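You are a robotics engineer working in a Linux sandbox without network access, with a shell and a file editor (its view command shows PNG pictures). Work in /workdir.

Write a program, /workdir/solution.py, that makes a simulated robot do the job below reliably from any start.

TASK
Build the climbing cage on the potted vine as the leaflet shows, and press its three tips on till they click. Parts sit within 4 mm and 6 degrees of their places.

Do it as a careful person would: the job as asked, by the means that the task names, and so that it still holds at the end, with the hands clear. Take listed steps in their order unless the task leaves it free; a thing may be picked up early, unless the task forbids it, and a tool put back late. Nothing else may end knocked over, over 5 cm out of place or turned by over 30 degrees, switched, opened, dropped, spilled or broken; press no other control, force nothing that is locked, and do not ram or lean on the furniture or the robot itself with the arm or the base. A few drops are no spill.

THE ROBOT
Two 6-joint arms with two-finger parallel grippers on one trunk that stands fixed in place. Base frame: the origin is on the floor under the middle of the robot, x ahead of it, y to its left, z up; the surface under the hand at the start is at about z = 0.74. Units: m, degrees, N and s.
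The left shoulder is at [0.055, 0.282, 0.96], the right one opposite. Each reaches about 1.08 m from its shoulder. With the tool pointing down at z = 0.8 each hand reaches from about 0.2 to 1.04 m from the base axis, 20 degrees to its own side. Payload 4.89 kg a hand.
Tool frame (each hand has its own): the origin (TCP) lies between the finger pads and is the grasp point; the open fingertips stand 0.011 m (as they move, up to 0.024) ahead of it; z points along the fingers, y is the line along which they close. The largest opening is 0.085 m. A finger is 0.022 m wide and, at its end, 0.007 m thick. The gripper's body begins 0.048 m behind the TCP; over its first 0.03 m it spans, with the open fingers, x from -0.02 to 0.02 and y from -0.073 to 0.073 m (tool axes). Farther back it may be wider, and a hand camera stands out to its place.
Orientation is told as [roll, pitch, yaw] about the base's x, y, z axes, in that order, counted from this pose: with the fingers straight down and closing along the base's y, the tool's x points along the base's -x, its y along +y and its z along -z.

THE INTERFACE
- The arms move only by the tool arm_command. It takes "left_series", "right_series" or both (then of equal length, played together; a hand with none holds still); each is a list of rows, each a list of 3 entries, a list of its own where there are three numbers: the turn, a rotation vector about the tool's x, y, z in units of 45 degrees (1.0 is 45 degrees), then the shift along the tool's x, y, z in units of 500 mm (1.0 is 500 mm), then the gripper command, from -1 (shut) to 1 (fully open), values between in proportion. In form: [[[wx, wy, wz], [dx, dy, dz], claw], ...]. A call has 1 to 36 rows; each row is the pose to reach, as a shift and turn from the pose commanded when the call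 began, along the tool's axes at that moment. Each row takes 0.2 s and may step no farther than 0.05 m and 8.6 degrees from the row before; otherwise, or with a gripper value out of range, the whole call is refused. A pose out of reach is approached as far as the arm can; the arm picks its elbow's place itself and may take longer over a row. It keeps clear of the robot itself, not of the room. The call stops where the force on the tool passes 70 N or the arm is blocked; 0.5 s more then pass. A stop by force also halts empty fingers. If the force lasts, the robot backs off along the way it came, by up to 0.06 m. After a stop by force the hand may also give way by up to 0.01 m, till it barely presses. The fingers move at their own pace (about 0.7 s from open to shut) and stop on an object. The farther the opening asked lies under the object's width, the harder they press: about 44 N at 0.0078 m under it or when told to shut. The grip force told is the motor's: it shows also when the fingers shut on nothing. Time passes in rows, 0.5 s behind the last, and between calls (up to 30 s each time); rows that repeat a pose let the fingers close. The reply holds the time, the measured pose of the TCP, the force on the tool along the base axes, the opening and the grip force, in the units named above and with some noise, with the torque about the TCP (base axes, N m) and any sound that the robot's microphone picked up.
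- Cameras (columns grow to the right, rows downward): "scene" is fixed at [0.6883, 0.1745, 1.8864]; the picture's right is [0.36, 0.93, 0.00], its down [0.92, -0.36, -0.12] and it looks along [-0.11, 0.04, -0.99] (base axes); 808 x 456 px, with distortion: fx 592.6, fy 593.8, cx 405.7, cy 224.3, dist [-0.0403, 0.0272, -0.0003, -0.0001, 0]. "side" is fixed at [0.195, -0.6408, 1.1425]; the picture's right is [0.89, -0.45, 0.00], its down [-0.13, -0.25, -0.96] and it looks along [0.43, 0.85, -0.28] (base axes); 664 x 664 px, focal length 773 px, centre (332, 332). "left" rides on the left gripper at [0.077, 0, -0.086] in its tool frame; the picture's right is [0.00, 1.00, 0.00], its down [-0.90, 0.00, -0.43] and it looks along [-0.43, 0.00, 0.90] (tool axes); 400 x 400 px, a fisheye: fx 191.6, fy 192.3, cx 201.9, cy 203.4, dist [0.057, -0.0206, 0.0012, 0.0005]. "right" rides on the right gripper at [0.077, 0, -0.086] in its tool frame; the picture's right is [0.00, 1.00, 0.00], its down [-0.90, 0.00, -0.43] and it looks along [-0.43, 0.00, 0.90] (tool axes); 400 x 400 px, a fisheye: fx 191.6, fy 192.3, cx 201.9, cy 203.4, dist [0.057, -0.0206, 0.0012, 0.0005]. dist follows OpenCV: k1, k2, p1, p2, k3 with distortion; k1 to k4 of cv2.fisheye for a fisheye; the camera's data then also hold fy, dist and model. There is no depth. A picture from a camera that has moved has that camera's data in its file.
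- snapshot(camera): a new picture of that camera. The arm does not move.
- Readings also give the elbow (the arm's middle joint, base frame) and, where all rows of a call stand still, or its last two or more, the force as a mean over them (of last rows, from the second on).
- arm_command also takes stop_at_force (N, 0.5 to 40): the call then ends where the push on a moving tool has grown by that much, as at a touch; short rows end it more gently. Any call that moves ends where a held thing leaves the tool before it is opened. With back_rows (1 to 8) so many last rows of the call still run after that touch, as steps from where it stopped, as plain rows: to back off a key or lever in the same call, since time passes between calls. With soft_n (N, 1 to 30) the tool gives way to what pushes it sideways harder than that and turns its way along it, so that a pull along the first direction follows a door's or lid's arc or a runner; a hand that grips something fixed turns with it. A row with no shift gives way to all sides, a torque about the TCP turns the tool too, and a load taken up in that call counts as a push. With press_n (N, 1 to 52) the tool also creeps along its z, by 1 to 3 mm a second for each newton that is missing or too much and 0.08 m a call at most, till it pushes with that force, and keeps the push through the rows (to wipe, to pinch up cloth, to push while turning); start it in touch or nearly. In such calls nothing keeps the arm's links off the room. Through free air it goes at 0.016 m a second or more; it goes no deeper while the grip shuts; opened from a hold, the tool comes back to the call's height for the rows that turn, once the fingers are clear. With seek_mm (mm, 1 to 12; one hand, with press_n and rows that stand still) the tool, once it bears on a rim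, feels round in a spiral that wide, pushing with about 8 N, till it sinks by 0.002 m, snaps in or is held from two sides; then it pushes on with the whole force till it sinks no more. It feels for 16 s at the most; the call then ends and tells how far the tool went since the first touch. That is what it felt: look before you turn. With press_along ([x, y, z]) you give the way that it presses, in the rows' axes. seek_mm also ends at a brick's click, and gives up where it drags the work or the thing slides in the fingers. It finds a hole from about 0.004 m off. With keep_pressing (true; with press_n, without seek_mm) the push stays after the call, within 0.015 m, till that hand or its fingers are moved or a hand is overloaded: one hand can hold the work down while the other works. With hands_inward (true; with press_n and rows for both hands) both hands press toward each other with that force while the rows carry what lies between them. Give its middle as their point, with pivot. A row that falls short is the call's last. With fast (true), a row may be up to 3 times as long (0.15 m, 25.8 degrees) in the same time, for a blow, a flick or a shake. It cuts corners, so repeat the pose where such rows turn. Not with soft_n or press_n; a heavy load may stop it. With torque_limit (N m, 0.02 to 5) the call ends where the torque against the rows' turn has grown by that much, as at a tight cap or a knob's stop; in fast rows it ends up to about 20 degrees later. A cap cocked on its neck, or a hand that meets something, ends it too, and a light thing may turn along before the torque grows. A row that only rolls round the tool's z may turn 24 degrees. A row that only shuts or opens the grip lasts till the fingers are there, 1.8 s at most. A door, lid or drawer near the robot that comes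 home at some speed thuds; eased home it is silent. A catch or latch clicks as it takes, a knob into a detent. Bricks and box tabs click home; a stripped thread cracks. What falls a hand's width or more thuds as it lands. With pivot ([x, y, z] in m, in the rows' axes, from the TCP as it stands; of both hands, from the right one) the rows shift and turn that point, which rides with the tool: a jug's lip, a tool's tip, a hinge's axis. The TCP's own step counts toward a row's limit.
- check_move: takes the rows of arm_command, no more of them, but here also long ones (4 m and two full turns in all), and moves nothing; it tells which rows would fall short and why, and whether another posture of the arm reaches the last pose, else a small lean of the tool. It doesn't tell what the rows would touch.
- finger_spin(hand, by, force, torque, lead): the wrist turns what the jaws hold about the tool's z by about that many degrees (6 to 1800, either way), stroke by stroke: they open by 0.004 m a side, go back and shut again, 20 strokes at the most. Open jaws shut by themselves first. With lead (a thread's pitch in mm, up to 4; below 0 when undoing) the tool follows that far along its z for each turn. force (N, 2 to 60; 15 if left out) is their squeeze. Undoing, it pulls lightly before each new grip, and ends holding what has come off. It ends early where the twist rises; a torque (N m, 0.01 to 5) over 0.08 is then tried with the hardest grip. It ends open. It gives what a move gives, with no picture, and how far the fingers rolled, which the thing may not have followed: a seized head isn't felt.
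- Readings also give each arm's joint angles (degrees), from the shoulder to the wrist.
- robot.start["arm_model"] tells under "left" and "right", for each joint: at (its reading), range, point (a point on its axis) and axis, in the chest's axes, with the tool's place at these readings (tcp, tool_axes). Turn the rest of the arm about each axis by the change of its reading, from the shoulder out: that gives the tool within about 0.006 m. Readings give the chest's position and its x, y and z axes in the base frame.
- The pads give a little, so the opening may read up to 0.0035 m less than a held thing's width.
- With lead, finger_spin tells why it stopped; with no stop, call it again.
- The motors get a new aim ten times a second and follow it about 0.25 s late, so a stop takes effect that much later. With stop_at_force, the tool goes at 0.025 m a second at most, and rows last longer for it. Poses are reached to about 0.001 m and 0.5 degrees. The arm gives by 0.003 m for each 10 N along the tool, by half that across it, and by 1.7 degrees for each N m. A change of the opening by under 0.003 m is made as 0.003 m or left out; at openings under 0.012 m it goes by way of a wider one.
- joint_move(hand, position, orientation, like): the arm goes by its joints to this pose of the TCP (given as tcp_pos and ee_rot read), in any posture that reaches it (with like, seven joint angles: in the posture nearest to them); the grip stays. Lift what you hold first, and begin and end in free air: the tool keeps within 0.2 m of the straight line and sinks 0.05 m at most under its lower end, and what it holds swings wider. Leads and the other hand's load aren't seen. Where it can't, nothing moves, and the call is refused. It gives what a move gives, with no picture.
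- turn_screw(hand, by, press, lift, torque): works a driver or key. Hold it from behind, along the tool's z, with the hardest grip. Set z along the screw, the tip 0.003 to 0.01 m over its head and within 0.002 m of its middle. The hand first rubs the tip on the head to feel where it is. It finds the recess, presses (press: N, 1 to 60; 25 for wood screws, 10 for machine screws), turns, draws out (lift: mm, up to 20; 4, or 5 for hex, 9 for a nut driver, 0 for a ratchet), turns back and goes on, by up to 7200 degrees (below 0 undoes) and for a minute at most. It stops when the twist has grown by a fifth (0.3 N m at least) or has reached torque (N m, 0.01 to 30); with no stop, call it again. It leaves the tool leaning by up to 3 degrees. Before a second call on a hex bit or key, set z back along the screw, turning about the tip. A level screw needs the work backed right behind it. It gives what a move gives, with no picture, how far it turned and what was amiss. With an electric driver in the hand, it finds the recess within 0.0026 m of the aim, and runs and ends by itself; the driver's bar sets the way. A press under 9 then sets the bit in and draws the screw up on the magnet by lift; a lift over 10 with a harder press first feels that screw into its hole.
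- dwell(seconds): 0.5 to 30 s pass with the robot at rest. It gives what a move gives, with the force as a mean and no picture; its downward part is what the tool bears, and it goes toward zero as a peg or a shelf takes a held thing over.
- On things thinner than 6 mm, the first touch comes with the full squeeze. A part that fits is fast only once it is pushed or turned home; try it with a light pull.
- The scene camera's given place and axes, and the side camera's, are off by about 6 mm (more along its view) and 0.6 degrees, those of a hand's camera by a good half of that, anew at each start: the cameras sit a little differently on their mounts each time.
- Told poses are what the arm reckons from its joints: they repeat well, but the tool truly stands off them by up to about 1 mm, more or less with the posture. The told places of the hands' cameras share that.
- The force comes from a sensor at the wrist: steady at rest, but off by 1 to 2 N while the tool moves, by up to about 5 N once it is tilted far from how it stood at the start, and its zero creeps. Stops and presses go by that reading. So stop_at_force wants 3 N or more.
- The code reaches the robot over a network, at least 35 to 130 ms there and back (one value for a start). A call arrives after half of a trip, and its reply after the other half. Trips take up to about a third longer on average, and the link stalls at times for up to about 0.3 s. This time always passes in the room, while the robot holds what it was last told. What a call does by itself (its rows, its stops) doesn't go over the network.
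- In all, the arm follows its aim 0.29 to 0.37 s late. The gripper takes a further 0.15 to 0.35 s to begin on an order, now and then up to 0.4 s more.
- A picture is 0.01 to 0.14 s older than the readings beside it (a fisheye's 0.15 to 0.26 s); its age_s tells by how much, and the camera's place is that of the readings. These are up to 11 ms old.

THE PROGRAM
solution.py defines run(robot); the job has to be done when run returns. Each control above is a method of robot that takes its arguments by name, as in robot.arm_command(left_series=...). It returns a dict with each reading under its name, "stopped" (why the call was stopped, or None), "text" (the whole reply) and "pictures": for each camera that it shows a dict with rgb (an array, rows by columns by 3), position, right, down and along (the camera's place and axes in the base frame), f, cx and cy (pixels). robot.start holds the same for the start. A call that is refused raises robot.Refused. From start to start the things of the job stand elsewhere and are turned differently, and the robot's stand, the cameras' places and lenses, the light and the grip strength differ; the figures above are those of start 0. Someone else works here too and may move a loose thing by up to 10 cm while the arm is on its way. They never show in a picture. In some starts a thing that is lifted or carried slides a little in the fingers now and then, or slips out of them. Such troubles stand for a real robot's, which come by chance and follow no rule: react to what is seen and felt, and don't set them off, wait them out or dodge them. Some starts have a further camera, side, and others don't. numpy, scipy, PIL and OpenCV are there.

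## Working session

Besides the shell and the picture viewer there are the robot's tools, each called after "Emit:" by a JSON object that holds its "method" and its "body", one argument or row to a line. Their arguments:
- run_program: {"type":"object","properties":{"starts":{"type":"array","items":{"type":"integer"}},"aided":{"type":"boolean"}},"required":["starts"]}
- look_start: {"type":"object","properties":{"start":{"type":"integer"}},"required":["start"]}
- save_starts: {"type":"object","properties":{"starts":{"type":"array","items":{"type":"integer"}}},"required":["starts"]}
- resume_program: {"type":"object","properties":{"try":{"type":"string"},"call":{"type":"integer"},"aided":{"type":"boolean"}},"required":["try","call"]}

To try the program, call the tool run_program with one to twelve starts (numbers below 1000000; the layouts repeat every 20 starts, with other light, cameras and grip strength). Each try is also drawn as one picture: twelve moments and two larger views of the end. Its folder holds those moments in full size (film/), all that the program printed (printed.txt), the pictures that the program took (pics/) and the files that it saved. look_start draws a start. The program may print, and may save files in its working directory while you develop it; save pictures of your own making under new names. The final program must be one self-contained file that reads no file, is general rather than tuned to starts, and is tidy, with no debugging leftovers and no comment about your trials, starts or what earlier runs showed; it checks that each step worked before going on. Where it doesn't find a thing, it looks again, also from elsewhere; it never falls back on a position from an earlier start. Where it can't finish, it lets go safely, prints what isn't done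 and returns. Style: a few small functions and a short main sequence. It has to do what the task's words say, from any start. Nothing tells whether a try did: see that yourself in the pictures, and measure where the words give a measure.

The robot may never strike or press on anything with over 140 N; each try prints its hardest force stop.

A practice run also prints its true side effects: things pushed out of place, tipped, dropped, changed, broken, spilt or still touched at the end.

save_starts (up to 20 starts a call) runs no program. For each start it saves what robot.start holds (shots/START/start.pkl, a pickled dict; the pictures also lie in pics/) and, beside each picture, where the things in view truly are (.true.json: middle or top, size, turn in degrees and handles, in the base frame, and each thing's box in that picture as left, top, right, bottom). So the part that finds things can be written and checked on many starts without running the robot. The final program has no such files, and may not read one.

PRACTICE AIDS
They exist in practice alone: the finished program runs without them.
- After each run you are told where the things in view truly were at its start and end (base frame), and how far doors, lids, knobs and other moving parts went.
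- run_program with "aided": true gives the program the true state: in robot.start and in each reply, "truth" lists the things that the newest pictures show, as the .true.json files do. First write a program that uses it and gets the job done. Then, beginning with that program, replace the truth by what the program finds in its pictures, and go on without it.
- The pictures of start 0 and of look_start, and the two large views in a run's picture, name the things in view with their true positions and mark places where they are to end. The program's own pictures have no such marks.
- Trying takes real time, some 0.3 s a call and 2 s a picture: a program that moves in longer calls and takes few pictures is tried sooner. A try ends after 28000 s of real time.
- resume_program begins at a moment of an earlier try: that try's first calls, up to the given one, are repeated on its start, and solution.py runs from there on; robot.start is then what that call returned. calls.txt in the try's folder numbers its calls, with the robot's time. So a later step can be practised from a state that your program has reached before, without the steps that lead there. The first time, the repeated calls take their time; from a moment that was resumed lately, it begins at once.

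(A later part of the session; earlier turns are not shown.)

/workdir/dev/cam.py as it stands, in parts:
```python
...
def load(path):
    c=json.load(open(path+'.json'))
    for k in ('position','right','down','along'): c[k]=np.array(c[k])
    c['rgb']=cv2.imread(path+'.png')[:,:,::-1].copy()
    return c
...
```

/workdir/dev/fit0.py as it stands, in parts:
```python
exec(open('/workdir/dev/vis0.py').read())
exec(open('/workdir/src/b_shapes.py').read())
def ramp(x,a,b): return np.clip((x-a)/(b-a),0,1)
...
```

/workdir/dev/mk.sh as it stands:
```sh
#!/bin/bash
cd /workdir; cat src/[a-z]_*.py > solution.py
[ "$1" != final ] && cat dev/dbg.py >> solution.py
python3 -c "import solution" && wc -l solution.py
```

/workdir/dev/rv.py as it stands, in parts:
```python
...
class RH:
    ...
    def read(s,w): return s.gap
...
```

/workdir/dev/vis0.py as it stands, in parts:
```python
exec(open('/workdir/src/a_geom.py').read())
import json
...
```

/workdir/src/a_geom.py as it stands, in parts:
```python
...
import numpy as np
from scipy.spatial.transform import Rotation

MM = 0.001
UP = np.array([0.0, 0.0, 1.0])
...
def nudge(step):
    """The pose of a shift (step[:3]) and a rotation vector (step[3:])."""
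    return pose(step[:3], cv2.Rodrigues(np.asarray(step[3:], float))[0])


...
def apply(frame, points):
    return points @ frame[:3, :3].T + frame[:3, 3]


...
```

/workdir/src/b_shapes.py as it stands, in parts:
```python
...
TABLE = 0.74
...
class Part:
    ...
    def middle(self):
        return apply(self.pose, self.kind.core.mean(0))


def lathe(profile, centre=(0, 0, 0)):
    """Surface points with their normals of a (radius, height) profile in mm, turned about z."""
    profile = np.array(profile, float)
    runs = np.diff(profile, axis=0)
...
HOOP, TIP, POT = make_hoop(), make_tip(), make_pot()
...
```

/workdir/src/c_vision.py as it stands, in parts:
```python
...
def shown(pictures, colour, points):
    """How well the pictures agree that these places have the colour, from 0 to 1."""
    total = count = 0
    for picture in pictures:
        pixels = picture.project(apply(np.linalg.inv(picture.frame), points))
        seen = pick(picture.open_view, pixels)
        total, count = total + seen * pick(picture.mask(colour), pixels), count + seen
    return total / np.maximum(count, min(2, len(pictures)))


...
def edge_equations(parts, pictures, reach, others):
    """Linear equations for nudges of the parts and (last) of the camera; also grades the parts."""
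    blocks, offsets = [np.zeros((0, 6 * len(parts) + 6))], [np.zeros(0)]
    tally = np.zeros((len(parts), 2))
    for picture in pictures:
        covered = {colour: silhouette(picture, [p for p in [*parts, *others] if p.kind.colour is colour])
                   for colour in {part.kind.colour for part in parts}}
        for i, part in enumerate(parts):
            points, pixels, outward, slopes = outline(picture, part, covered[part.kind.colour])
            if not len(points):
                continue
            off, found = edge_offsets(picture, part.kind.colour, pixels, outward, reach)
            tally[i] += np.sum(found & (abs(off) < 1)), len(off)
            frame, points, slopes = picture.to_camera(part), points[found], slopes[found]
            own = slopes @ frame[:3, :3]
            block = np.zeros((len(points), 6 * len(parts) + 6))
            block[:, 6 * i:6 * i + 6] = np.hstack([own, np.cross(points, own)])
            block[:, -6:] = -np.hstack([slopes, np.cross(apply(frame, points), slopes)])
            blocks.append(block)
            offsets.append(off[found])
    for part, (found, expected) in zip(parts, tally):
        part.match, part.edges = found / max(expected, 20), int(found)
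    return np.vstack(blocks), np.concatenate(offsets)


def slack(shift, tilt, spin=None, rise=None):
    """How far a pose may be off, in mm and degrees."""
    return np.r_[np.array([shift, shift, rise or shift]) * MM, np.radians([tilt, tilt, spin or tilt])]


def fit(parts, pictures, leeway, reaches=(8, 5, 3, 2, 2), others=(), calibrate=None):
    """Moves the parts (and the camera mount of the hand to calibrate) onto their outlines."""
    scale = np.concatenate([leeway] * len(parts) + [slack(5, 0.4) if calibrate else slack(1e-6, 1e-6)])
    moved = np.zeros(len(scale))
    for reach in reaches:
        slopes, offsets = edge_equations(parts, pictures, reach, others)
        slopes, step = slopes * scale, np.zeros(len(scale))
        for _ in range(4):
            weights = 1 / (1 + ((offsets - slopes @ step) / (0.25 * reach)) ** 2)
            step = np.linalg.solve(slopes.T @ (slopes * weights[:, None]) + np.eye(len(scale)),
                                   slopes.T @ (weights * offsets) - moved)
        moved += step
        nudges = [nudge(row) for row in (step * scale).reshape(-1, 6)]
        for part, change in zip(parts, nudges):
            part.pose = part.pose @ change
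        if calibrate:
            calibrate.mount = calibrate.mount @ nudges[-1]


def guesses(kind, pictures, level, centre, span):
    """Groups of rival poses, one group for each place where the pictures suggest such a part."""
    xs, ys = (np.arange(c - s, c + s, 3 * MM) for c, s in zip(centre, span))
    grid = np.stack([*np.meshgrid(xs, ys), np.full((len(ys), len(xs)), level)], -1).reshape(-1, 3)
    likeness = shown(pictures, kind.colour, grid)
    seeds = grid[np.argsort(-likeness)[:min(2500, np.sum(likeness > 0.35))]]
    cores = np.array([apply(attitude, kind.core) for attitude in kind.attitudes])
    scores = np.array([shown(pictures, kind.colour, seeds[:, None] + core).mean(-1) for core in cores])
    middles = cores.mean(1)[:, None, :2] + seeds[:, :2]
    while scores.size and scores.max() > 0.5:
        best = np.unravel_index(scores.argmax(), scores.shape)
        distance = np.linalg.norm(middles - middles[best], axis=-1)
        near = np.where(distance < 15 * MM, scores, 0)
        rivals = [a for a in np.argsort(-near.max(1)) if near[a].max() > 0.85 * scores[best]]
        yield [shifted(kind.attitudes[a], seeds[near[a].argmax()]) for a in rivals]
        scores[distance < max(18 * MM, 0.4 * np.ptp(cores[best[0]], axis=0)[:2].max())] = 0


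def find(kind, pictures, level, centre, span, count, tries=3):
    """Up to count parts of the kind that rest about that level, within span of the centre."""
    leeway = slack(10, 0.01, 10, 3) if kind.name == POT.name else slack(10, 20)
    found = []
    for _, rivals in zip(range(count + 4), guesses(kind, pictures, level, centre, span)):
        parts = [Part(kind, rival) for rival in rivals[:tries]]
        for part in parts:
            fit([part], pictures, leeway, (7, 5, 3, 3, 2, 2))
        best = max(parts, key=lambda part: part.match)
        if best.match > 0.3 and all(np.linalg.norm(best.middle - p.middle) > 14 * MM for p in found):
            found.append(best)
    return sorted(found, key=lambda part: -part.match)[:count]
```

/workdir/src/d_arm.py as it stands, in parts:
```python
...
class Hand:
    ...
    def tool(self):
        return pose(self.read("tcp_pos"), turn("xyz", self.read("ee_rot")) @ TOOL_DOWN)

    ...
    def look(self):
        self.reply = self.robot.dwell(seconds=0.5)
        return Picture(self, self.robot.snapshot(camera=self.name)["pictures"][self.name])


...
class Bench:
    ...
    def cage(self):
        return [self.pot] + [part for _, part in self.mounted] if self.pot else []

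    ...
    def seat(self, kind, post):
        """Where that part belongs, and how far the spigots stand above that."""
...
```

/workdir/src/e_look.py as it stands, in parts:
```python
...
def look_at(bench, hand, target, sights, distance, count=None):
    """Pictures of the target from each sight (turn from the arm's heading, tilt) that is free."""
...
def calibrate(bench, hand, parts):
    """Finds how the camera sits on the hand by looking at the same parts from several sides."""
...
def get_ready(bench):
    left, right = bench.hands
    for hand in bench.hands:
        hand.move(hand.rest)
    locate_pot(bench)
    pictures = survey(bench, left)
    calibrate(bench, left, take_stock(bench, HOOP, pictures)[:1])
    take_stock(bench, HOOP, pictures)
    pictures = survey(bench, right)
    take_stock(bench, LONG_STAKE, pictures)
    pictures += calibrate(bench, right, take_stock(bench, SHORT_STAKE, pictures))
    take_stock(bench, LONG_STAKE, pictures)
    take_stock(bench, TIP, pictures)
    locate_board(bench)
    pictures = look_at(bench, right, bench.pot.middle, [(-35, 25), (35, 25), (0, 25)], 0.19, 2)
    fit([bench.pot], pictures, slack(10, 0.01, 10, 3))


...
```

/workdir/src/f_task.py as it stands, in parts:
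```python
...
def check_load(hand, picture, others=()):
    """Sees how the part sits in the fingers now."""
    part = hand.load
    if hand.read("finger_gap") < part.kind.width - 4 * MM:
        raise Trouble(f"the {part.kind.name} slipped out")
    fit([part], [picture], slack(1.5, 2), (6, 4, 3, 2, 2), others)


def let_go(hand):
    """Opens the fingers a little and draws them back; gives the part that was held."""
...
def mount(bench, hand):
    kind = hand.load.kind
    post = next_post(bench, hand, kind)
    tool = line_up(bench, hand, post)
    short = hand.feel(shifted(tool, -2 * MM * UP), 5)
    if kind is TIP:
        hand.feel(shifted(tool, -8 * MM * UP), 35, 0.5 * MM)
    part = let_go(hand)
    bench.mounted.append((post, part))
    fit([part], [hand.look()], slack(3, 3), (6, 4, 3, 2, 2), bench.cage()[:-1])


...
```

```bash
cd /workdir; grep -v "^  t.* [lr] n[0-9]*  at.*/-\?[0-9]*  $" runs/006_start0/log.txt | cut -c1-330 | head -90
```

```text
== get_ready
== locate_pot
  grip 85 gap 85.2 F[-0.1 -0.1  0.2]
  grip 85 gap 85.2 F[0.4 0.2 0.1]
 find#0 potted vine [0, 1, 2, 3] potted vine [592.1 156.3 745.7] lean 0.0/-85 x-123.1 m0.45/179
== take_stock hoop
 find#1 hoop [4, 5, 6] hoop [596.9 609.7 755.7] lean 3.6/63 x16.2 m0.68/514; hoop [536.1 386.7 755.4] lean 13.6/-38 x106.2 m0.54/692
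== calibrate left
 fit#2 [7, 8, 9, 10, 11] hoop [600.3 620.  750.1] lean 0.3/123 x16.1 m0.89/2239 moved [ 3.5 10.2 -5.7] 3.5deg
 mount [-0.6  1.6  1.1] [-0.7  0.4  0.3]
== take_stock hoop
 find#3 hoop [4, 5, 6] hoop [600.8 620.1 749.5] lean 0.3/140 x16.3 m0.94/696; hoop [540.3 389.8 749.7] lean 1.2/74 x108.1 m0.90/1089
== take_stock long stake
 find#4 long stake [12, 13, 14] long stake [647.9  -5.5 752.4] lean 2.5/-123 x-1.3 m0.88/345; long stake [ 644.7 -131.3  754.7] lean 0.6/171 x-3.7 m0.83/344; long stake [645.  -70.3 755.2] lean 1.1/-150 x-2.2 m0.77/340
== take_stock short stake
 find#5 short stake [12, 13, 14] short stake [589.4  -6.8 750.3] lean 1.8/-111 x-0.8 m0.90/218; short stake [ 587.9 -131.4  755.8] lean 0.3/176 x1.9 m0.79/209; short stake [588.6 -70.3 754.4] lean 0.4/154 x-0.5 m0.73/199
== calibrate right
 fit#6 [15, 16, 17, 18, 19] short stake [590.6  -8.7 749. ] lean 0.2/131 x-1.3 m0.92/516 moved [ 1.2 -1.9 -1.3] 2.0deg
 fit#6 [15, 16, 17, 18, 19] short stake [ 590.8 -132.5  749.3] lean 0.0/38 x1.6 m0.92/539 moved [ 2.8 -1.1 -6.5] 0.3deg
 fit#6 [15, 16, 17, 18, 19] short stake [590.8 -70.4 749. ] lean 0.2/-85 x-0.0 m0.89/495 moved [ 2.2 -0.1 -5.3] 0.5deg
 mount [-1.8 -0.4  1.8] [-0.1  0.  -0. ]
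== take_stock long stake
 find#7 long stake [12, 13, 14, 15, 16, 17, 18, 19] long stake [648.4  -8.3 749.1] lean 0.0/57 x3.6 m0.85/995; long stake [ 648.9 -132.5  749.3] lean 0.3/156 x-2.0 m0.83/1018; long stake [503.  327.7 761.7] lean 101.7/104 x-79.0 m0.61/69
== take_stock tip
 find#8 tip [12, 13, 14, 15, 16, 17, 18, 19] tip [527.1 -53.4 759.4] lean 89.2/112 x102.5 m1.00/506; tip [506.  -90.  761.2] lean 125.9/169 x-24.6 m0.98/514; tip [ 678.  -193.3  750.3] lean 87.1/116 x-165.0 m0.85/400
 fit#9 [20, 21] potted vine [599.6 156.5 740.4] lean 0.0/45 x-124.2 m0.69/285 moved [ 7.5  0.1 -5.3] 0.0deg
== fetch long stake
== inspect right long stake [ 648.9 -132.5  749.3] lean 0.3/156 x-2.0 m0.83/1018
 find#10 long stake [22, 23] long stake [ 648.7 -132.7  749.4] lean 0.1/108 x-2.7 m0.89/326; long stake [648.8 -70.4 749.2] lean 0.2/140 x1.9 m0.84/322
== pick_up right long stake [ 648.7 -132.7  749.4] lean 0.1/108 x-2.7 m0.89/1018
 fit#11 [24] long stake [ 648.6 -132.5  749. ] lean 0.2/56 x-2.7 m1.00/214 moved [-0.1  0.2 -0.4] 0.2deg
  t143.4 r n13 {'stop_at_force': 6} at [ 645.1 -133.2  835.1] err [0.9 0.3 0.4] F[-0.3 -0.6  0.8] gap 27.3 j6 2/-2  
  grip 0 gap 15.3 F[-0.4 -0.1  1.3]
 fit#12 [25] long stake* [40.2 -0.1 76.8] lean 150.3/-180 x-162.7 m0.89/126 moved [0.4 0.1 0.8] 0.3deg
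== mount right
== line_up right
 fit#13 [26] long stake* [39.4  0.  78.8] lean 149.9/-180 x-162.6 m0.95/135 moved [-0.8  0.1  2. ] 0.4deg
 fit#14 [26] potted vine [600.1 156.3 740.5] lean 0.0/-8 x-123.8 m0.59/113 moved [ 0.5 -0.1  0.1] 0.0deg
 fit#15 [27] long stake* [39.5  0.2 79.3] lean 149.6/-180 x-162.6 m0.87/117 moved [0.1 0.2 0.5] 0.3deg
 fit#16 [26, 27] potted vine [599.8 156.5 740.4] lean 0.0/-118 x-123.9 m0.58/232 moved [-0.3  0.2 -0. ] 0.0deg
  t166.3 r n28 {'stop_at_force': 5} at [649.6 153.3 916.7] err [ 0.9  0.4 -0.1] F[ 2.2 -0.3  1.7] gap 15.3 j6 40/-40  
== let_go right
  grip 25 gap 25.5 F[-0.1  0.1  0.4]
 fit#17 [28] long stake [656.3 152.8 829.9] lean 0.2/170 x-18.8 m0.68/141 moved [ 0.2 -0.3  1.6] 0.1deg
== fetch long stake
== inspect right long stake [648.4  -8.3 749.1] lean 0.0/57 x3.6 m0.85/995
  grip 85 gap 85.2 F[0.2 0.  0.5]
 find#18 long stake [29, 30] long stake [648.6  -8.9 749.3] lean 0.2/119 x-4.9 m0.83/305; long stake [648.5 -70.9 749.7] lean 0.1/107 x-6.6 m0.75/274
== pick_up right long stake [648.6  -8.9 749.3] lean 0.2/119 x-4.9 m0.83/995
 fit#19 [31] long stake [648.8  -8.3 748.9] lean 0.2/40 x-4.9 m0.98/219 moved [ 0.2  0.6 -0.4] 0.2deg
  t192.4 r n13 {'stop_at_force': 6} at [644.1 -11.  834.5] err [-0.3 -0.4 -0.1] F[ 0.4 -0.2  0.7] gap 26.7 j6 -1/1  
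  grip 0 gap 15.6 F[0.5 0.1 1. ]
 fit#20 [32] long stake* [37.8 -0.1 77.8] lean 151.2/-180 x-146.5 m0.92/129 moved [-0.5 -0.3  1.6] 1.2deg
== mount right
== line_up right
 fit#21 [33] long stake* [38.7 -0.2 78.6] lean 150.8/-180 x-146.4 m0.90/129 moved [ 0.8 -0.1  0.8] 0.4deg
 fit#22 [33] potted vine [600.1 156.4 740.2] lean 0.0/-170 x-124.1 m0.66/103 moved [ 0.3 -0.1 -0.2] 0.0deg
 fit#23 [34] long stake* [38.3 -0.1 78.8] lean 150.5/-180 x-146.4 m0.91/126 moved [-0.4  0.1  0.2] 0.3deg
 fit#24 [33, 34] potted vine [600.  156.7 739.8] lean 0.0/138 x-124.1 m0.65/216 moved [-0.1  0.3 -0.4] 0.0deg
  t218.8 r n28 {'stop_at_force': 5} at [578.  202.4 915.4] err [-0.1  1.2  0.2] F[-1.2  1.3  0.6] gap 15.6 j6 -83/83  
== let_go right
  grip 26 gap 26.1 F[ 0.8 -0.1 -0.1]
 fit#25 [35] long stake [574.7 210.1 829.2] lean 1.9/-61 x85.9 m0.86/172 moved [-0.8  2.6  1.2] 1.7deg
== fetch long stake
== inspect left long stake [503.  327.7 761.7] lean 101.7/104 x-79.0 m0.61/69
 find#26 long stake [36, 37] 
!! TROUBLE inspect the long stake is not where it was
Traceback (most recent call last):
  File "solution.py", line 990, in run
    try: _run(robot)
         ~~~~^^^^^^^
  File "solution.py", line 932, in run
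    mount(bench, fetch(bench, kind))
                 ~~~~~^^^^^^^^^^^^^
  File "solution.py", line 981, in g
    try: return f(*a,**k)
                ~^^^^^^^^
  File "solution.py", line 880, in fetch
    pictures = inspect(bench, hand, part)
  File "solution.py", line 981, in g
    try: return f(*a,**k)
                ~^^^^^^^^
  File "solution.py", line 751, in inspect
    raise Trouble(f"the {part.kind.name} is not where it was")
<run_path>.Trouble: the long stake is not where it was
```

```bash
cd /workdir; python3 dev/rv.py 006 -f 12 15 17 23 25 p21
```

```text
(no output)
```

View /workdir/v/a.png

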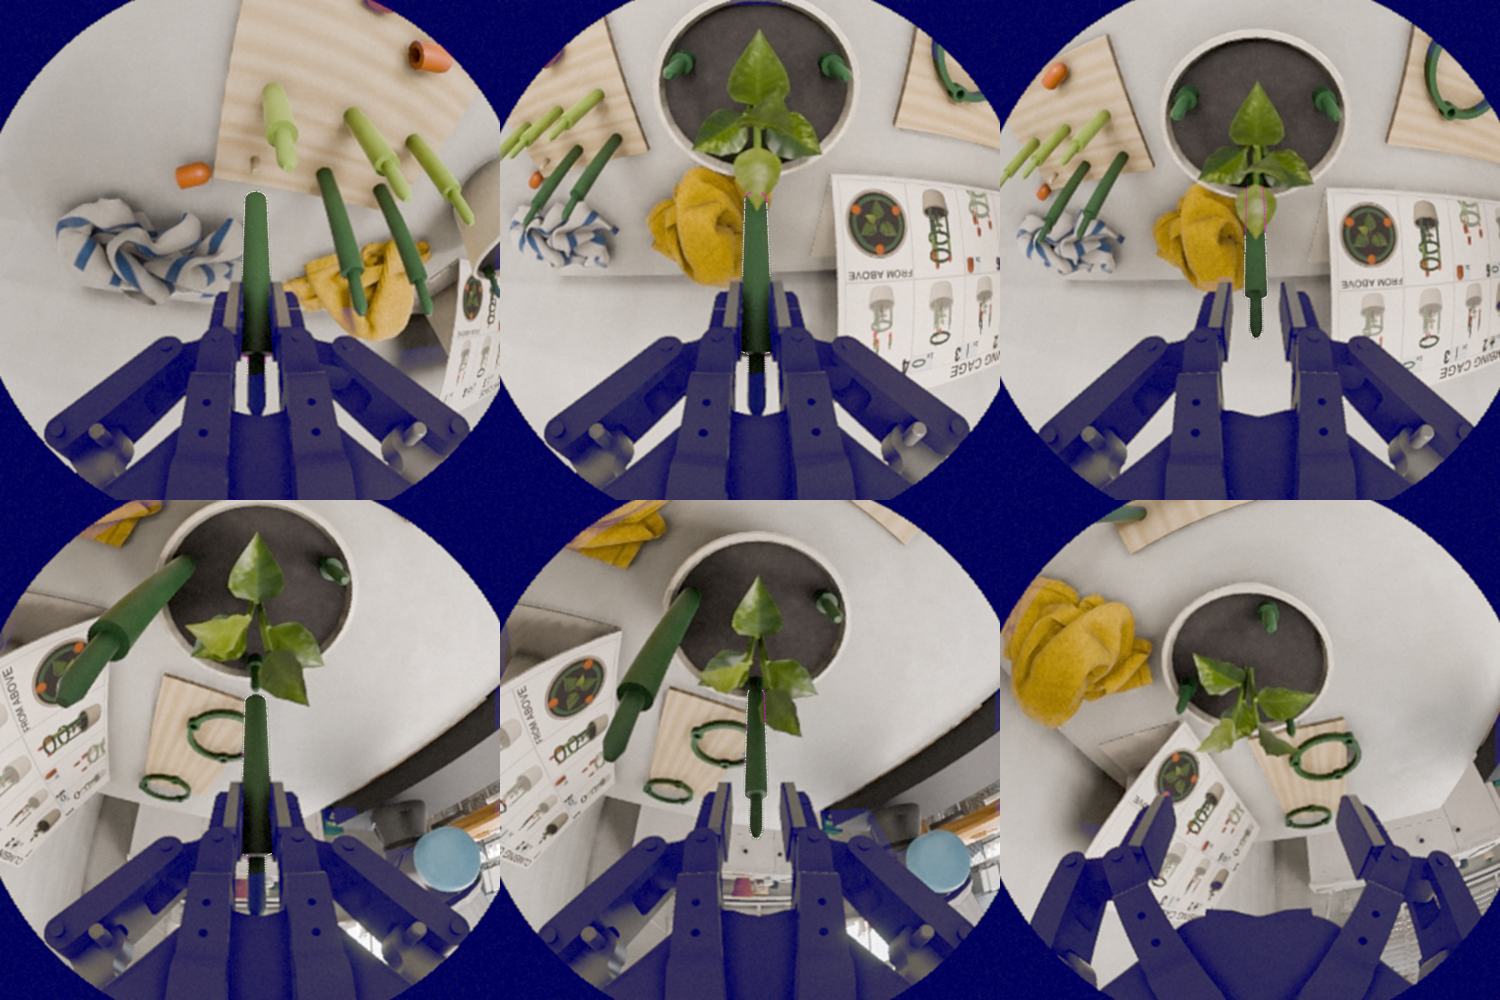

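```bash
cd /workdir; python3 - <<'EOF'
s=open('src/c_vision.py').read()
s=s.replace("    return total / np.maximum(count, min(2, len(pictures)))","    return total / np.maximum(count, 0.7 * len(pictures))")
s=s.replace('''    """Linear equations for nudges of the parts and (last) of the camera; also grades the parts."""
    blocks, offsets = [np.zeros((0, 6 * len(parts) + 6))], [np.zeros(0)]''','''    """Linear equations for nudges of the parts, then of the camera, and last for how much all
    outlines swell in the pictures; also grades the parts."""
    blocks, offsets = [np.zeros((0, 6 * len(parts) + 7))], [np.zeros(0)]''')
s=s.replace('''            block = np.zeros((len(points), 6 * len(parts) + 6))
''','''            block = np.zeros((len(points), 6 * len(parts) + 7))
''')
s=s.replace('''            block[:, -6:] = -np.hstack([slopes, np.cross(apply(frame, points), slopes)])
''','''            block[:, -7:] = np.c_[-slopes, -np.cross(apply(frame, points), slopes), np.ones(len(points))]
''')
a=s.index("def slack"); b=s.index("def guesses")
s=s[:a]+'''def slack(shift, tilt, spin=None, rise=None):
    """The nudges that a pose may take, as columns; given in mm and degrees."""
    return np.diag(np.r_[np.array([shift, shift, rise or shift]) * MM, np.radians([tilt, tilt, spin or tilt])])


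def fit(parts, pictures, leeway, reaches=(8, 5, 3, 2, 2), others=(), calibrate=None):
    """Moves the parts (and the camera mount of the hand to calibrate) onto their outlines."""
    basis = block_diag(*[leeway] * len(parts), slack(5, 0.4) * bool(calibrate), 0.5)
    moved = np.zeros(basis.shape[1])
    for reach in reaches:
        slopes, offsets = edge_equations(parts, pictures, reach, others)
        slopes, step = slopes @ basis, np.zeros(len(moved))
        for _ in range(4):
            weights = 1 / (1 + ((offsets - slopes @ step) / (0.25 * reach)) ** 2)
            step = np.linalg.solve(slopes.T @ (slopes * weights[:, None]) + np.eye(len(moved)),
                                   slopes.T @ (weights * offsets) - moved)
        moved[:-1] += step[:-1]
        nudges = [nudge(row) for row in (basis @ step)[:-1].reshape(-1, 6)]
        for part, change in zip(parts, nudges):
            part.pose = part.pose @ change
        if calibrate:
            calibrate.mount = calibrate.mount @ nudges[-1]


'''+s[b:]
s=s.replace("range(count + 4)","range(count + 5)")
s=s.replace("best = max(parts, key=lambda part: part.match)","best = max(parts, key=lambda part: part.evidence)")
s=s.replace("key=lambda part: -part.match)[:count]","key=lambda part: -part.evidence)[:count]")
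open('src/c_vision.py','w').write(s)

s=open('src/a_geom.py').read()
s=s.replace("from scipy.spatial","from scipy.linalg import block_diag\nfrom scipy.spatial")
open('src/a_geom.py','w').write(s)
s=open('src/b_shapes.py').read()
s=s.replace('''        return apply(self.pose, self.kind.core.mean(0))
''','''        return apply(self.pose, self.kind.core.mean(0))

    @property
    def evidence(self):
        return self.match ** 2 * self.edges
''')
open('src/b_shapes.py','w').write(s)

s=open('src/f_task.py').read()
s=s.replace('''    fit([part], [picture], slack(1.5, 2), (6, 4, 3, 2, 2), others)
''','''    tool = np.linalg.inv(part.pose)
    pivot, across = apply(tool, 15 * MM * UP), tool[:3, 1]
    sinking = np.r_[tool[:3, :3] @ hand.tool[2, :3], 0, 0, 0] * 3 * MM
    swinging = np.r_[np.cross(pivot, across), across] * np.radians(2)
    fit([part], [picture], np.c_[slack(0.3, 0.3), sinking, swinging], (6, 4, 3, 2, 2), others)
''')
s=s.replace("fit([part], [hand.look()], slack(3, 3), (6, 4, 3, 2, 2), bench.cage()[:-1])","part.pose = seat\n    fit([part], [hand.look()], slack(1, 0.3, 2, 2), (6, 4, 3, 2, 2), bench.cage()[:-1])")
s=s.replace("    part = let_go(hand)\n    bench.mounted.append","    part = let_go(hand)\n    seat = bench.seat(kind, post)[0]\n    bench.mounted.append")
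open('src/f_task.py','w').write(s)
s=open('src/e_look.py').read()
s=s.replace('''    pictures = look_at(bench, right, bench.pot.middle, [(-35, 25), (35, 25), (0, 25)], 0.19, 2)
    fit([bench.pot], pictures, slack(10, 0.01, 10, 3))''','''    pictures = look_at(bench, right, bench.pot.middle, [(-45, 25), (45, 25), (0, 0)], 0.19)
    bench.pot, = find(POT, pictures, TABLE + 85 * MM, bench.pot.middle[:2], (0.09, 0.09), 1)''')
open('src/e_look.py','w').write(s)
EOF
cat > dev/lg.sh <<'EOF'
#!/bin/bash
# short view of a run's log: lg.sh run [from-pattern]
d=$(ls -d /workdir/runs/$1* | tail -1)
grep -v "^  t.* [lr] n[0-9]*  at.*/-\?[0-9]*  $" $d/log.txt | grep -v '^  File\|^    \|^  grip 85' | sed -n "/${2:-.}/,\$p" | cut -c1-${W:-260} | tail -${N:-70}
EOF
chmod +x dev/lg.sh; dev/mk.sh
```

```text
1005 solution.py
```

Emit:
{"method": "run_program", "body": {
  "starts": [0]
}}

```text
start 0: the program ran to its end; ended at 601 s after 352 calls; force stops 0; side effects: none; picture: runs/007_start0/film.png
truly, at the start (base frame, m): potted vine middle [0.599, 0.157, 0.825], turned 26.0 degrees; long stake middle [0.648, -0.008, 0.813], turned -90.0 degrees; long stake middle [0.648, -0.07, 0.813], turned -90.0 degrees; long stake middle [0.648, -0.132, 0.813], turned -90.0 degrees; cage hoop middle [0.597, 0.622, 0.755], turned 136.0 degrees; short stake middle [0.59, -0.008, 0.795], turned -90.0 degrees; short stake middle [0.59, -0.07, 0.795], turned -90.0 degrees; short stake middle [0.59, -0.132, 0.795], turned -90.0 degrees; cage hoop middle [0.538, 0.393, 0.755], turned 108.0 degrees; stake tip middle [0.521, -0.039, 0.759], turned -158.0 degrees; stake tip middle [0.494, -0.087, 0.753], turned -96.0 degrees; stake tip middle [0.672, -0.18, 0.75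], turned -155.0 degrees; stake board middle [0.59, -0.07, 0.753], turned -90.0 degrees; name plate middle [0.775, 0.39, 1.41], turned -90.0 degrees; tea towel middle [0.806, -0.232, 0.763], its own corners [[0.816, -0.094, 0.741], [0.737, -0.239, 0.741], [0.878, -0.34, 0.741], [0.884, -0.2, 0.752]], 23% lying open; hoop board middle [0.579, 0.468, 0.744], turned -90.0 degrees
truly, at the end (base frame, m): potted vine middle [0.599, 0.157, 0.825], turned 26.0 degrees; long stake middle [0.568, 0.112, 0.894], turned -49.0 degrees; long stake middle [0.576, 0.206, 0.894], turned -9.0 degrees; long stake middle [0.654, 0.153, 0.894], turned -103.0 degrees; cage hoop middle [0.598, 0.161, 1.013], turned 116.0 degrees; short stake middle [0.568, 0.111, 0.988], turned -81.0 degrees; short stake middle [0.575, 0.206, 0.988], turned -64.0 degrees; short stake middle [0.655, 0.154, 0.988], turned -75.0 degrees; cage hoop middle [0.598, 0.161, 0.936], turned 115.0 degrees; stake tip middle [0.522, -0.04, 0.759], turned -159.0 degrees; stake tip middle [0.494, -0.087, 0.753], turned -97.0 degrees; stake tip middle [0.709, 0.471, 0.75], turned 22.0 degrees; yellow t-shirt middle [0.808, 0.074, 0.772], its own corners (two of the hem, then the upper outer ends) [[0.729, 0.07, 0.741], [0.801, 0.078, 0.741], [0.857, -0.024, 0.741], [0.753, 0.151, 0.741]], the middle of its top edge [0.892, 0.052, 0.745], 20% lying open; stake board middle [0.59, -0.071, 0.753], turned -90.0 degrees; rack rail middle [0.805, 0.075, 1.386], turned -90.0 degrees; hoop board middle [0.579, 0.468, 0.744], turned -90.0 degrees
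^^^^^^^^^^^^^^^^^^^
  File "solution.py", line 993, in g
    try: return f(*a,**k)
                ~^^^^^^^^
  File "solution.py", line 933, in mount
    part = let_go(hand)
  File "solution.py", line 993, in g
    try: return f(*a,**k)
                ~^^^^^^^^
  File "solution.py", line 840, in let_go
    hand.move(backed(hand.tool, 50 * MM), step=8 * MM)
    ~~~~~~~~~^^^^^^^^^^^^^^^^^^^^^^^^^^^^^^^^^^^^^^^^^
  File "solution.py", line 515, in move
    raise Trouble(f"the {self.name} hand did not get there: {self.reply['stopped']}")
<run_path>.Trouble: the right hand did not get there: None

troubles ['the right hand did not get there: None'] mounted 8 pics 85 cpu 34
```

```bash
cd /workdir; dev/lg.sh 007 "== fetch"
```

```text
 fit#53 [62] short stake* [21.5 -0.7 50. ] lean 153.0/-179 x-162.9 m0.84/78 moved [ 0.5 -0.1  0.5] 0.4deg
 fit#54 [62] long stake [577.1 207.4 828.2] lean 0.4/-101 x-4.5 m0.76/54 moved [ 0.  -1.4 -0. ] 0.5deg
 fit#55 [63] short stake* [20.3 -0.5 49.8] lean 154.3/-180 x-163.1 m0.89/82 moved [-1.2  0.2 -0.3] 1.3deg
 fit#56 [62, 63] long stake [576.7 206.8 828.3] lean 0.1/-72 x-4.5 m0.84/126 moved [-0.4 -0.5  0. ] 0.3deg
  t431.1 r n18 {'stop_at_force': 5} at [574.2 205.3 993.3] err [0.2 0.6 1.4] F[0.4 1.2 2.9] gap 15.3 j6 -4/4  
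== let_go right
  grip 25 gap 25.2 F[-0.5  0.4 -0.4]
 fit#57 [64] short stake [576.5 206.1 940.5] lean 0.1/16 x-0.0 m0.93/161 moved [-0.3 -0.5  0.2] 0.1deg
== fetch short stake
== inspect right short stake [590.6  -8.9 748.7] lean 0.1/-100 x-2.3 m0.93/523
 find#58 short stake [65, 66] short stake [590.9  -8.9 749. ] lean 0.1/-11 x6.0 m0.96/277
== pick_up right short stake [590.9  -8.9 749. ] lean 0.1/-11 x6.0 m0.96/523
 fit#59 [67] short stake [591.1  -8.8 748.2] lean 0.6/-157 x5.9 m0.96/174 moved [ 0.2  0.1 -0.8] 0.7deg
  t459.0 r n13 {'stop_at_force': 6} at [586.7 -11.1 799.4] err [-0.  -0.5  0.1] F[-0.1  0.3  1. ] gap 26.7 j6 6/-6  
  grip 0 gap 15.3 F[0.  0.3 0. ]
 fit#60 [68] short stake* [21.1 -0.3 47.1] lean 150.8/-179 x-163.0 m0.98/83 moved [ 0.1 -0.7  1. ] 0.9deg
== mount right
== line_up right
 fit#61 [69] short stake* [20.6 -0.3 48.7] lean 152.6/-179 x-163.3 m0.86/76 moved [-0.5 -0.   1.6] 1.8deg
 fit#62 [69] long stake [566.9 109.8 829.1] lean 1.1/17 x-3.1 m0.88/81 moved [ 0.9 -2.6 -0. ] 0.8deg
 fit#63 [70] short stake* [20.3 -0.7 48.7] lean 152.9/-179 x-163.3 m0.66/52 moved [-0.3 -0.4 -0.1] 0.3deg
 fit#64 [69, 70] long stake [565.9 108.7 829.1] lean 1.3/39 x-3.1 m0.89/178 moved [-1.  -1.1  0. ] 0.5deg
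  t478.8 r n18 {'stop_at_force': 5} at [564.3 109.6 992.8] err [0.3 0.2 1.2] F[0.8 0.4 1.9] gap 15.3 j6 6/-6  
== let_go right
  grip 25 gap 25.2 F[0.7 0.  0.2]
 fit#65 [71] short stake [568.3 111.  940.7] lean 0.1/-88 x0.0 m0.69/106 moved [ 0.3  0.6 -0.4] 0.1deg
== fetch hoop
== inspect left hoop [600.9 619.7 749.9] lean 0.3/115 x16.4 m0.95/692
 find#66 hoop [72, 73] hoop [600.2 620.1 750. ] lean 0.2/118 x16.3 m0.93/1060
== pick_up left hoop [600.2 620.1 750. ] lean 0.2/118 x16.3 m0.93/692
 fit#67 [74] hoop [600.4 619.8 750.7] lean 0.5/92 x16.6 m0.94/411 moved [ 0.2 -0.3  0.7] 0.3deg
  t508.7 l n13 {'stop_at_force': 6} at [640.6 582.8 776. ] err [ 0.7  0.5 -0.2] F[-0.2  0.7  0.6] gap 20.4 j6 18/17  
  grip 0 gap 8.7 F[-0.4  0.7  0.6]
 fit#68 [75] hoop* [ 0.1 54.6 26.6] lean 179.7/56 x-149.9 m0.76/278 moved [-1.2 -0.5  0.7] 0.4deg
== mount left
== line_up left
 fit#69 [76] hoop* [ 0.1 54.5 26. ] lean 179.8/76 x-149.7 m0.79/260 moved [-0.  -0.  -0.6] 0.1deg
 fit#70 [76] short stake [655.5 154.6 940.2] lean 0.1/150 x-0.1 m0.78/31 moved [0.3 1.5 0. ] 0.3deg
 fit#70 [76] short stake [576.3 206.6 940.5] lean 1.2/96 x-0.0 m0.90/103 moved [-0.2  0.6  0. ] 1.1deg
 fit#70 [76] short stake [568.4 110.8 940.7] lean 0.5/-174 x0.0 m0.42/33 moved [ 0.  -0.2  0. ] 0.5deg
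 fit#71 [77] hoop* [-0.1 54.4 26.2] lean 179.7/81 x-149.6 m0.78/261 moved [-0.2 -0.1  0.2] 0.1deg
 fit#72 [76, 77] short stake [655.  154.  940.1] lean 0.2/147 x-0.1 m0.78/51 moved [-0.5 -0.6 -0. ] 0.1deg
 fit#72 [76, 77] short stake [576.4 206.5 940.4] lean 2.0/97 x0.0 m0.92/229 moved [ 0.  -0.2 -0. ] 0.8deg
 fit#72 [76, 77] short stake [568.6 110.9 940.7] lean 1.6/-149 x0.0 m0.44/71 moved [0.2 0.1 0. ] 1.2deg
  t534.1 l n28 {'stop_at_force': 5} at [ 623.2  108.4 1034.3] err [ 0.5 -0.2  5. ] F[-0.6  0.2  1.4] gap 8.7 j6 43/43 stopped in row 28 (left hand): the force on the tool changed by as much as was asked; the  
== let_go left
  grip 19 gap 18.3 F[-0.4  0.2  0.4]
 fit#73 [78] hoop [ 599.7  157.3 1008.2] lean 0.2/75 x-4.4 m0.93/289 moved [ 0.7 -0.5  2.8] 0.2deg
== fetch tip
== inspect right tip [ 677.5 -192.4  749.7] lean 86.4/116 x-171.7 m0.86/395
 find#74 tip [79, 80] tip [ 677.8 -193.9  750.6] lean 91.0/115 x-139.1 m0.92/154
== pick_up right tip [ 677.8 -193.9  750.6] lean 91.0/115 x-139.1 m0.92/395
 fit#75 [81] tip [ 677.9 -194.3  750.9] lean 90.6/115 x-145.0 m0.92/82 moved [ 0.1 -0.4  0.3] 0.4deg
  t565.5 r n13 {'stop_at_force': 6} at [ 666.3 -169.4  767.2] err [-0.3 -0.1  0.8] F[-1.5 -0.5  1.3] gap 32.1 j6 -88/88  
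  grip 0 gap 20.7 F[-1.3 -0.8  1.7]
 fit#76 [82] tip* [ 8.7 -0.5 29.8] lean 133.8/-180 x180.0 m0.94/45 moved [ 1.8 -0.3 -1.2] 1.1deg
== mount right
== line_up right
 fit#77 [83] tip* [ 7.9 -0.5 29.2] lean 133.9/-180 x180.0 m0.98/47 moved [-0.8 -0.  -0.6] 0.1deg
 fit#78 [83] short stake [656.2 154.1 940.2] lean 0.4/123 x-0.1 m0.45/73 moved [1.2 0.  0.1] 0.3deg
 fit#79 [84] tip* [ 8.1 -0.6 29.3] lean 133.8/-180 x-180.0 m1.00/53 moved [ 0.2 -0.1  0.2] 0.1deg
 fit#80 [83, 84] short stake [656.1 154.  940.3] lean 0.3/116 x-0.1 m0.46/158 moved [-0.1 -0.1  0. ] 0.1deg
  t584.1 r n19 {'stop_at_force': 5} at [ 647.4  141.7 1060.8] err [-0.1  0.4 19.4] F[ 0.6 -0.1  0.3] gap 20.7 j6 -24/24 stopped in row 6 (right hand): the force on the tool changed by as much as was asked; the  
  t596.0 r n51 {'stop_at_force': 35} at [ 647.2  140.8 1039.3] err [-0.3 -0.5  3.9] F[ 1.3  0.5 22.4] gap 20.7 j6 -24/24  
== let_go right
  grip 31 gap 30.9 F[ 0.2 -0.6  0.6]
!! TROUBLE let_go the right hand did not get there: None
Traceback (most recent call last):
<run_path>.Trouble: the right hand did not get there: None
```

```bash
cd /workdir; ls -l --time-style=full-iso runs/007_start0/p000.pkl runs/007_start0/p084.pkl runs/007_start0/solution.py runs/006_start0/p000.pkl runs/006_start0/p037.pkl; tail -32 runs/007_start0/log.txt | grep "^  t"; tail -5 runs/007_start0/calls.txt | cut -c1-300; python3 dev/rv.py 007 -f 68 71 73 76 79 p83
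```

```text
-rw-r--r-- 1 agent agent 481009 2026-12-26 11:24:35.924671026 +0000 runs/006_start0/p000.pkl
-rw-r--r-- 1 agent agent 481009 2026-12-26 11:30:20.713858647 +0000 runs/006_start0/p037.pkl
-rw-r--r-- 1 agent agent 481009 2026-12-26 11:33:25.647525301 +0000 runs/007_start0/p000.pkl
-rw-r--r-- 1 agent agent 481010 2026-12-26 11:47:46.244608032 +0000 runs/007_start0/p084.pkl
-rw-r--r-- 1 agent agent  46643 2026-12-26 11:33:10.967609496 +0000 runs/007_start0/solution.py
  t581.5 r n2  at [ 647.4  140.8 1065. ] err [-0.1 -0.5 -0.4] F[ 0.1  0.2 -1. ] gap 20.7 j6 -24/24  
  t582.4 r n1  at [ 647.8  142.  1063.1] err [0.3 0.7 0.7] F[-0.7 -0.5 -0.9] gap 20.7 j6 -24/24  
  t584.1 r n19 {'stop_at_force': 5} at [ 647.4  141.7 1060.8] err [-0.1  0.4 19.4] F[ 0.6 -0.1  0.3] gap 20.7 j6 -24/24 stopped in row 6 (right hand): the force on the tool changed by as much as was asked; the  
  t596.0 r n51 {'stop_at_force': 35} at [ 647.2  140.8 1039.3] err [-0.3 -0.5  3.9] F[ 1.3  0.5 22.4] gap 20.7 j6 -24/24  
  t600.5 r n7  at [ 629.9  110.1 1059.8] err [  1.    0.8 -14.4] F[ 0.3 -0.1 -0.3] gap 30.9 j6 -25/25  
348 584.1 s arm_command
349 592.1 s arm_command
350 596.0 s arm_command
351 598.4 s arm_command
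352 600.5 s arm_command
```

View /workdir/v/a.png

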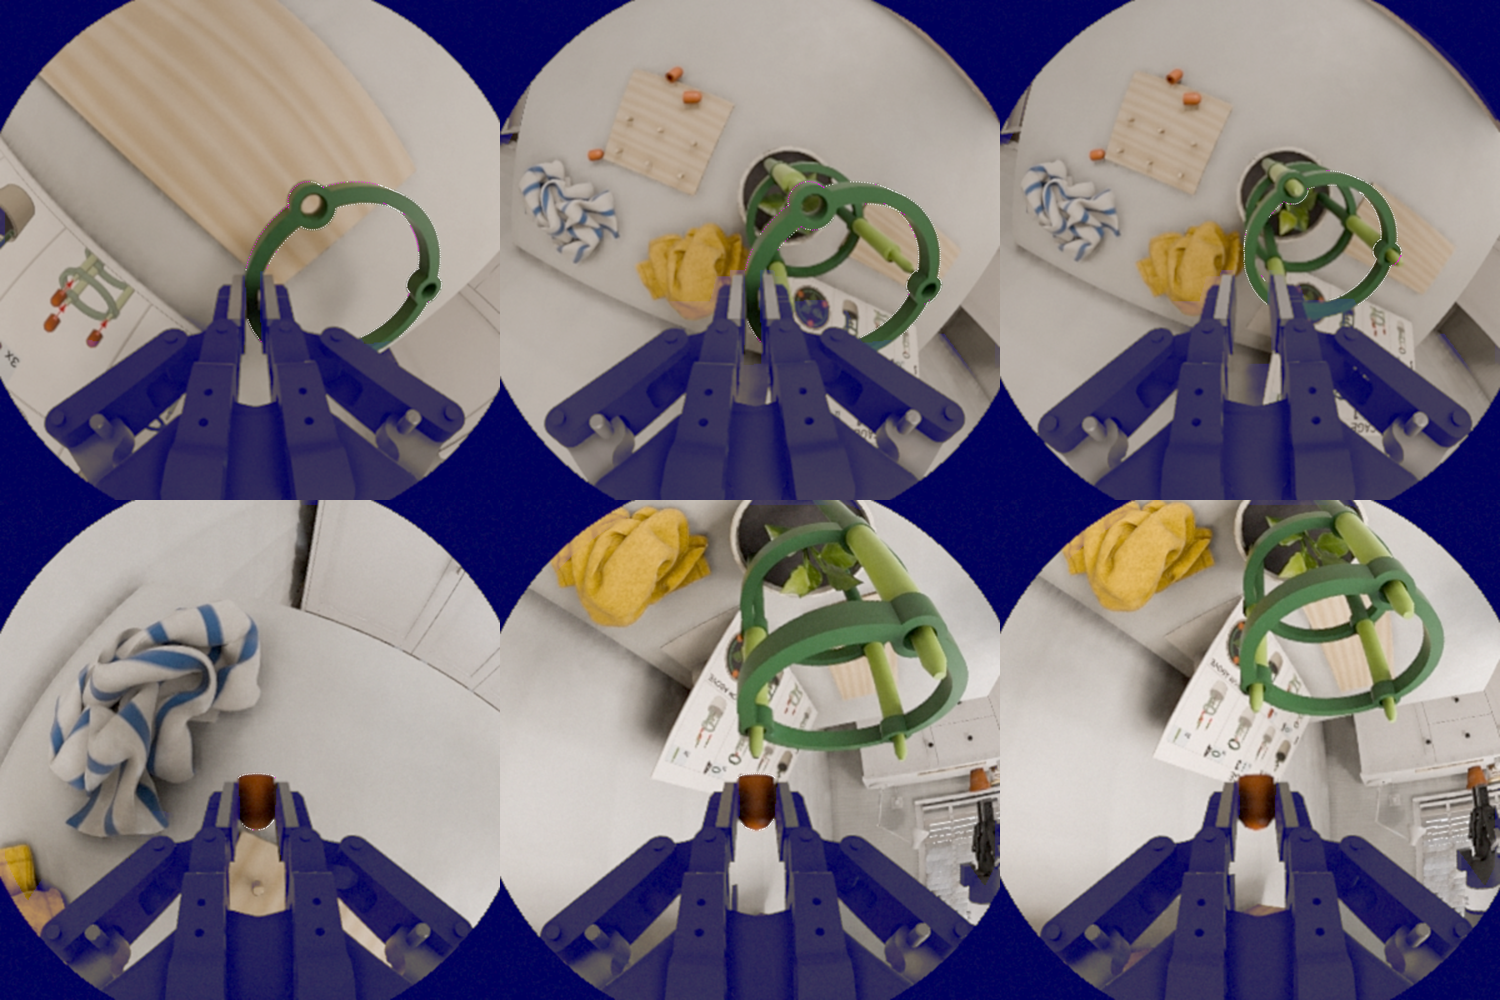

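View /workdir/runs/007_start0/film.png

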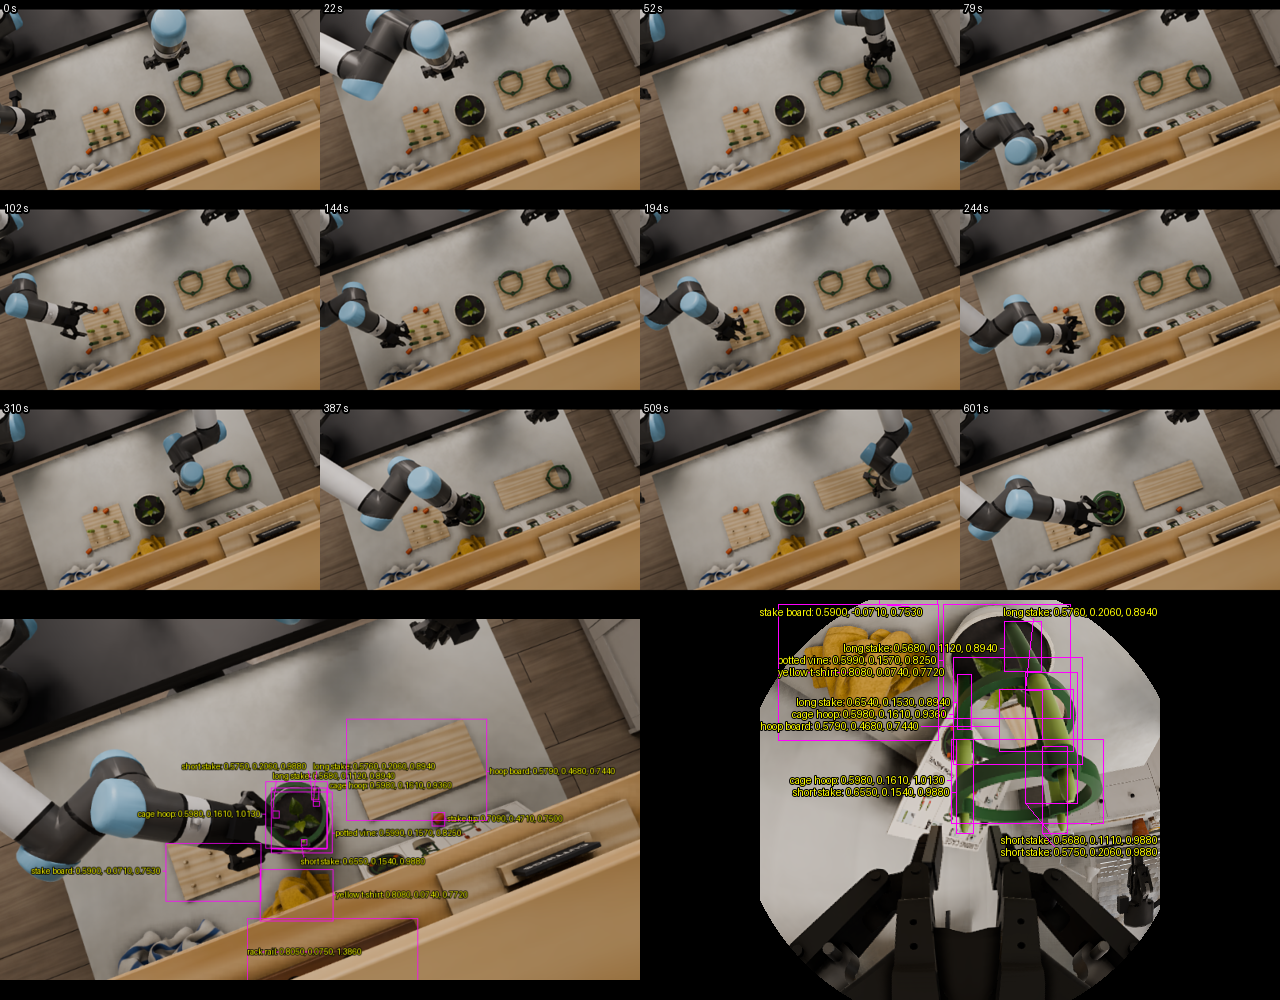

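```bash
cd /workdir; for d in runs/003*; do ls -l --time-style=full-iso $d/solution.py $d/film.png $d/pics | awk '{print $7,$9}' | sed -n '1,2p;5p;$p'; tail -1 $d/calls.txt; done; python3 - <<'EOF'
import pickle,os,glob
prev=None
for f in sorted(glob.glob('runs/007_start0/p0*.pkl'))[::4]:
    d=pickle.load(open(f,'rb')); m=os.path.getmtime(f)
    if prev: print(f[-7:-4],round(d['t']-prev[0]),round(m-prev[1]),end=' | ')
    prev=(d['t'],m)
EOF
grep -n "line_up\|stop_at" runs/007_start0/log.txt | cut -c1-170 | grep -v "force': 6"
```

```text
00:00:00.000000000 runs/003_start0/film.png
11:02:14.634343379 runs/003_start0/solution.py
 
00:00:00.000000000 057_right.png
47 68.4 s snapshot
00:00:00.000000000 runs/003_start13/film.png
11:02:18.601431477 runs/003_start13/solution.py
 
00:00:00.000000000 058_right.png
47 72.3 s snapshot
00:00:00.000000000 runs/003_start8/film.png
11:02:16.549565317 runs/003_start8/solution.py
 
00:00:00.000000000 057_right.png
47 68.2 s snapshot
004 24 35 | 008 20 30 | 012 24 34 | 016 18 29 | 020 24 32 | 024 21 25 | 028 25 38 | 032 31 42 | 036 35 55 | 040 32 41 | 044 28 44 | 048 26 39 | 052 32 47 | 056 27 52 | 060 29 40 | 064 30 59 | 068 30 37 | 072 28 50 | 076 29 42 | 080 32 46 | 084 26 43 | 70:== line_up right
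79:  t172.9 r n28 {'stop_at_force': 5} at [651.9 152.7 916.9] err [ 0.3 -0.1  0.8] F[1.4 1.7 0.8] gap 15.6 j6 24/-24  
100:== line_up right
109:  t225.2 r n28 {'stop_at_force': 5} at [575.8 203.1 916.2] err [0.2 0.5 0.2] F[ 0.6  0.1 -0.6] gap 15.3 j6 -64/64  
130:== line_up right
139:  t277.1 r n28 {'stop_at_force': 5} at [565.  107.5 915.4] err [-0.1  0.2  2. ] F[-0.3 -0.2  2.8] gap 15.3 j6 -23/23  
160:== line_up left
173:  t328.0 l n28 {'stop_at_force': 5} at [624.  107.9 956.9] err [ 0.1 -0.4  4.3] F[0.5 0.4 1.4] gap 8.4 j6 43/43 stopped in row 28 (left hand): the force on the tool c
195:== line_up right
204:  t382.8 r n18 {'stop_at_force': 5} at [651.6 151.4 993.6] err [0.1 0.4 0.5] F[-0.4  0.2  1.7] gap 15.3 j6 4/-4  
225:== line_up right
234:  t431.1 r n18 {'stop_at_force': 5} at [574.2 205.3 993.3] err [0.2 0.6 1.4] F[0.4 1.2 2.9] gap 15.3 j6 -4/4  
255:== line_up right
264:  t478.8 r n18 {'stop_at_force': 5} at [564.3 109.6 992.8] err [0.3 0.2 1.2] F[0.8 0.4 1.9] gap 15.3 j6 6/-6  
286:== line_up left
299:  t534.1 l n28 {'stop_at_force': 5} at [ 623.2  108.4 1034.3] err [ 0.5 -0.2  5. ] F[-0.6  0.2  1.4] gap 8.7 j6 43/43 stopped in row 28 (left hand): the force on the 
321:== line_up right
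330:  t584.1 r n19 {'stop_at_force': 5} at [ 647.4  141.7 1060.8] err [-0.1  0.4 19.4] F[ 0.6 -0.1  0.3] gap 20.7 j6 -24/24 stopped in row 6 (right hand): the force on th
331:  t596.0 r n51 {'stop_at_force': 35} at [ 647.2  140.8 1039.3] err [-0.3 -0.5  3.9] F[ 1.3  0.5 22.4] gap 20.7 j6 -24/24  
```

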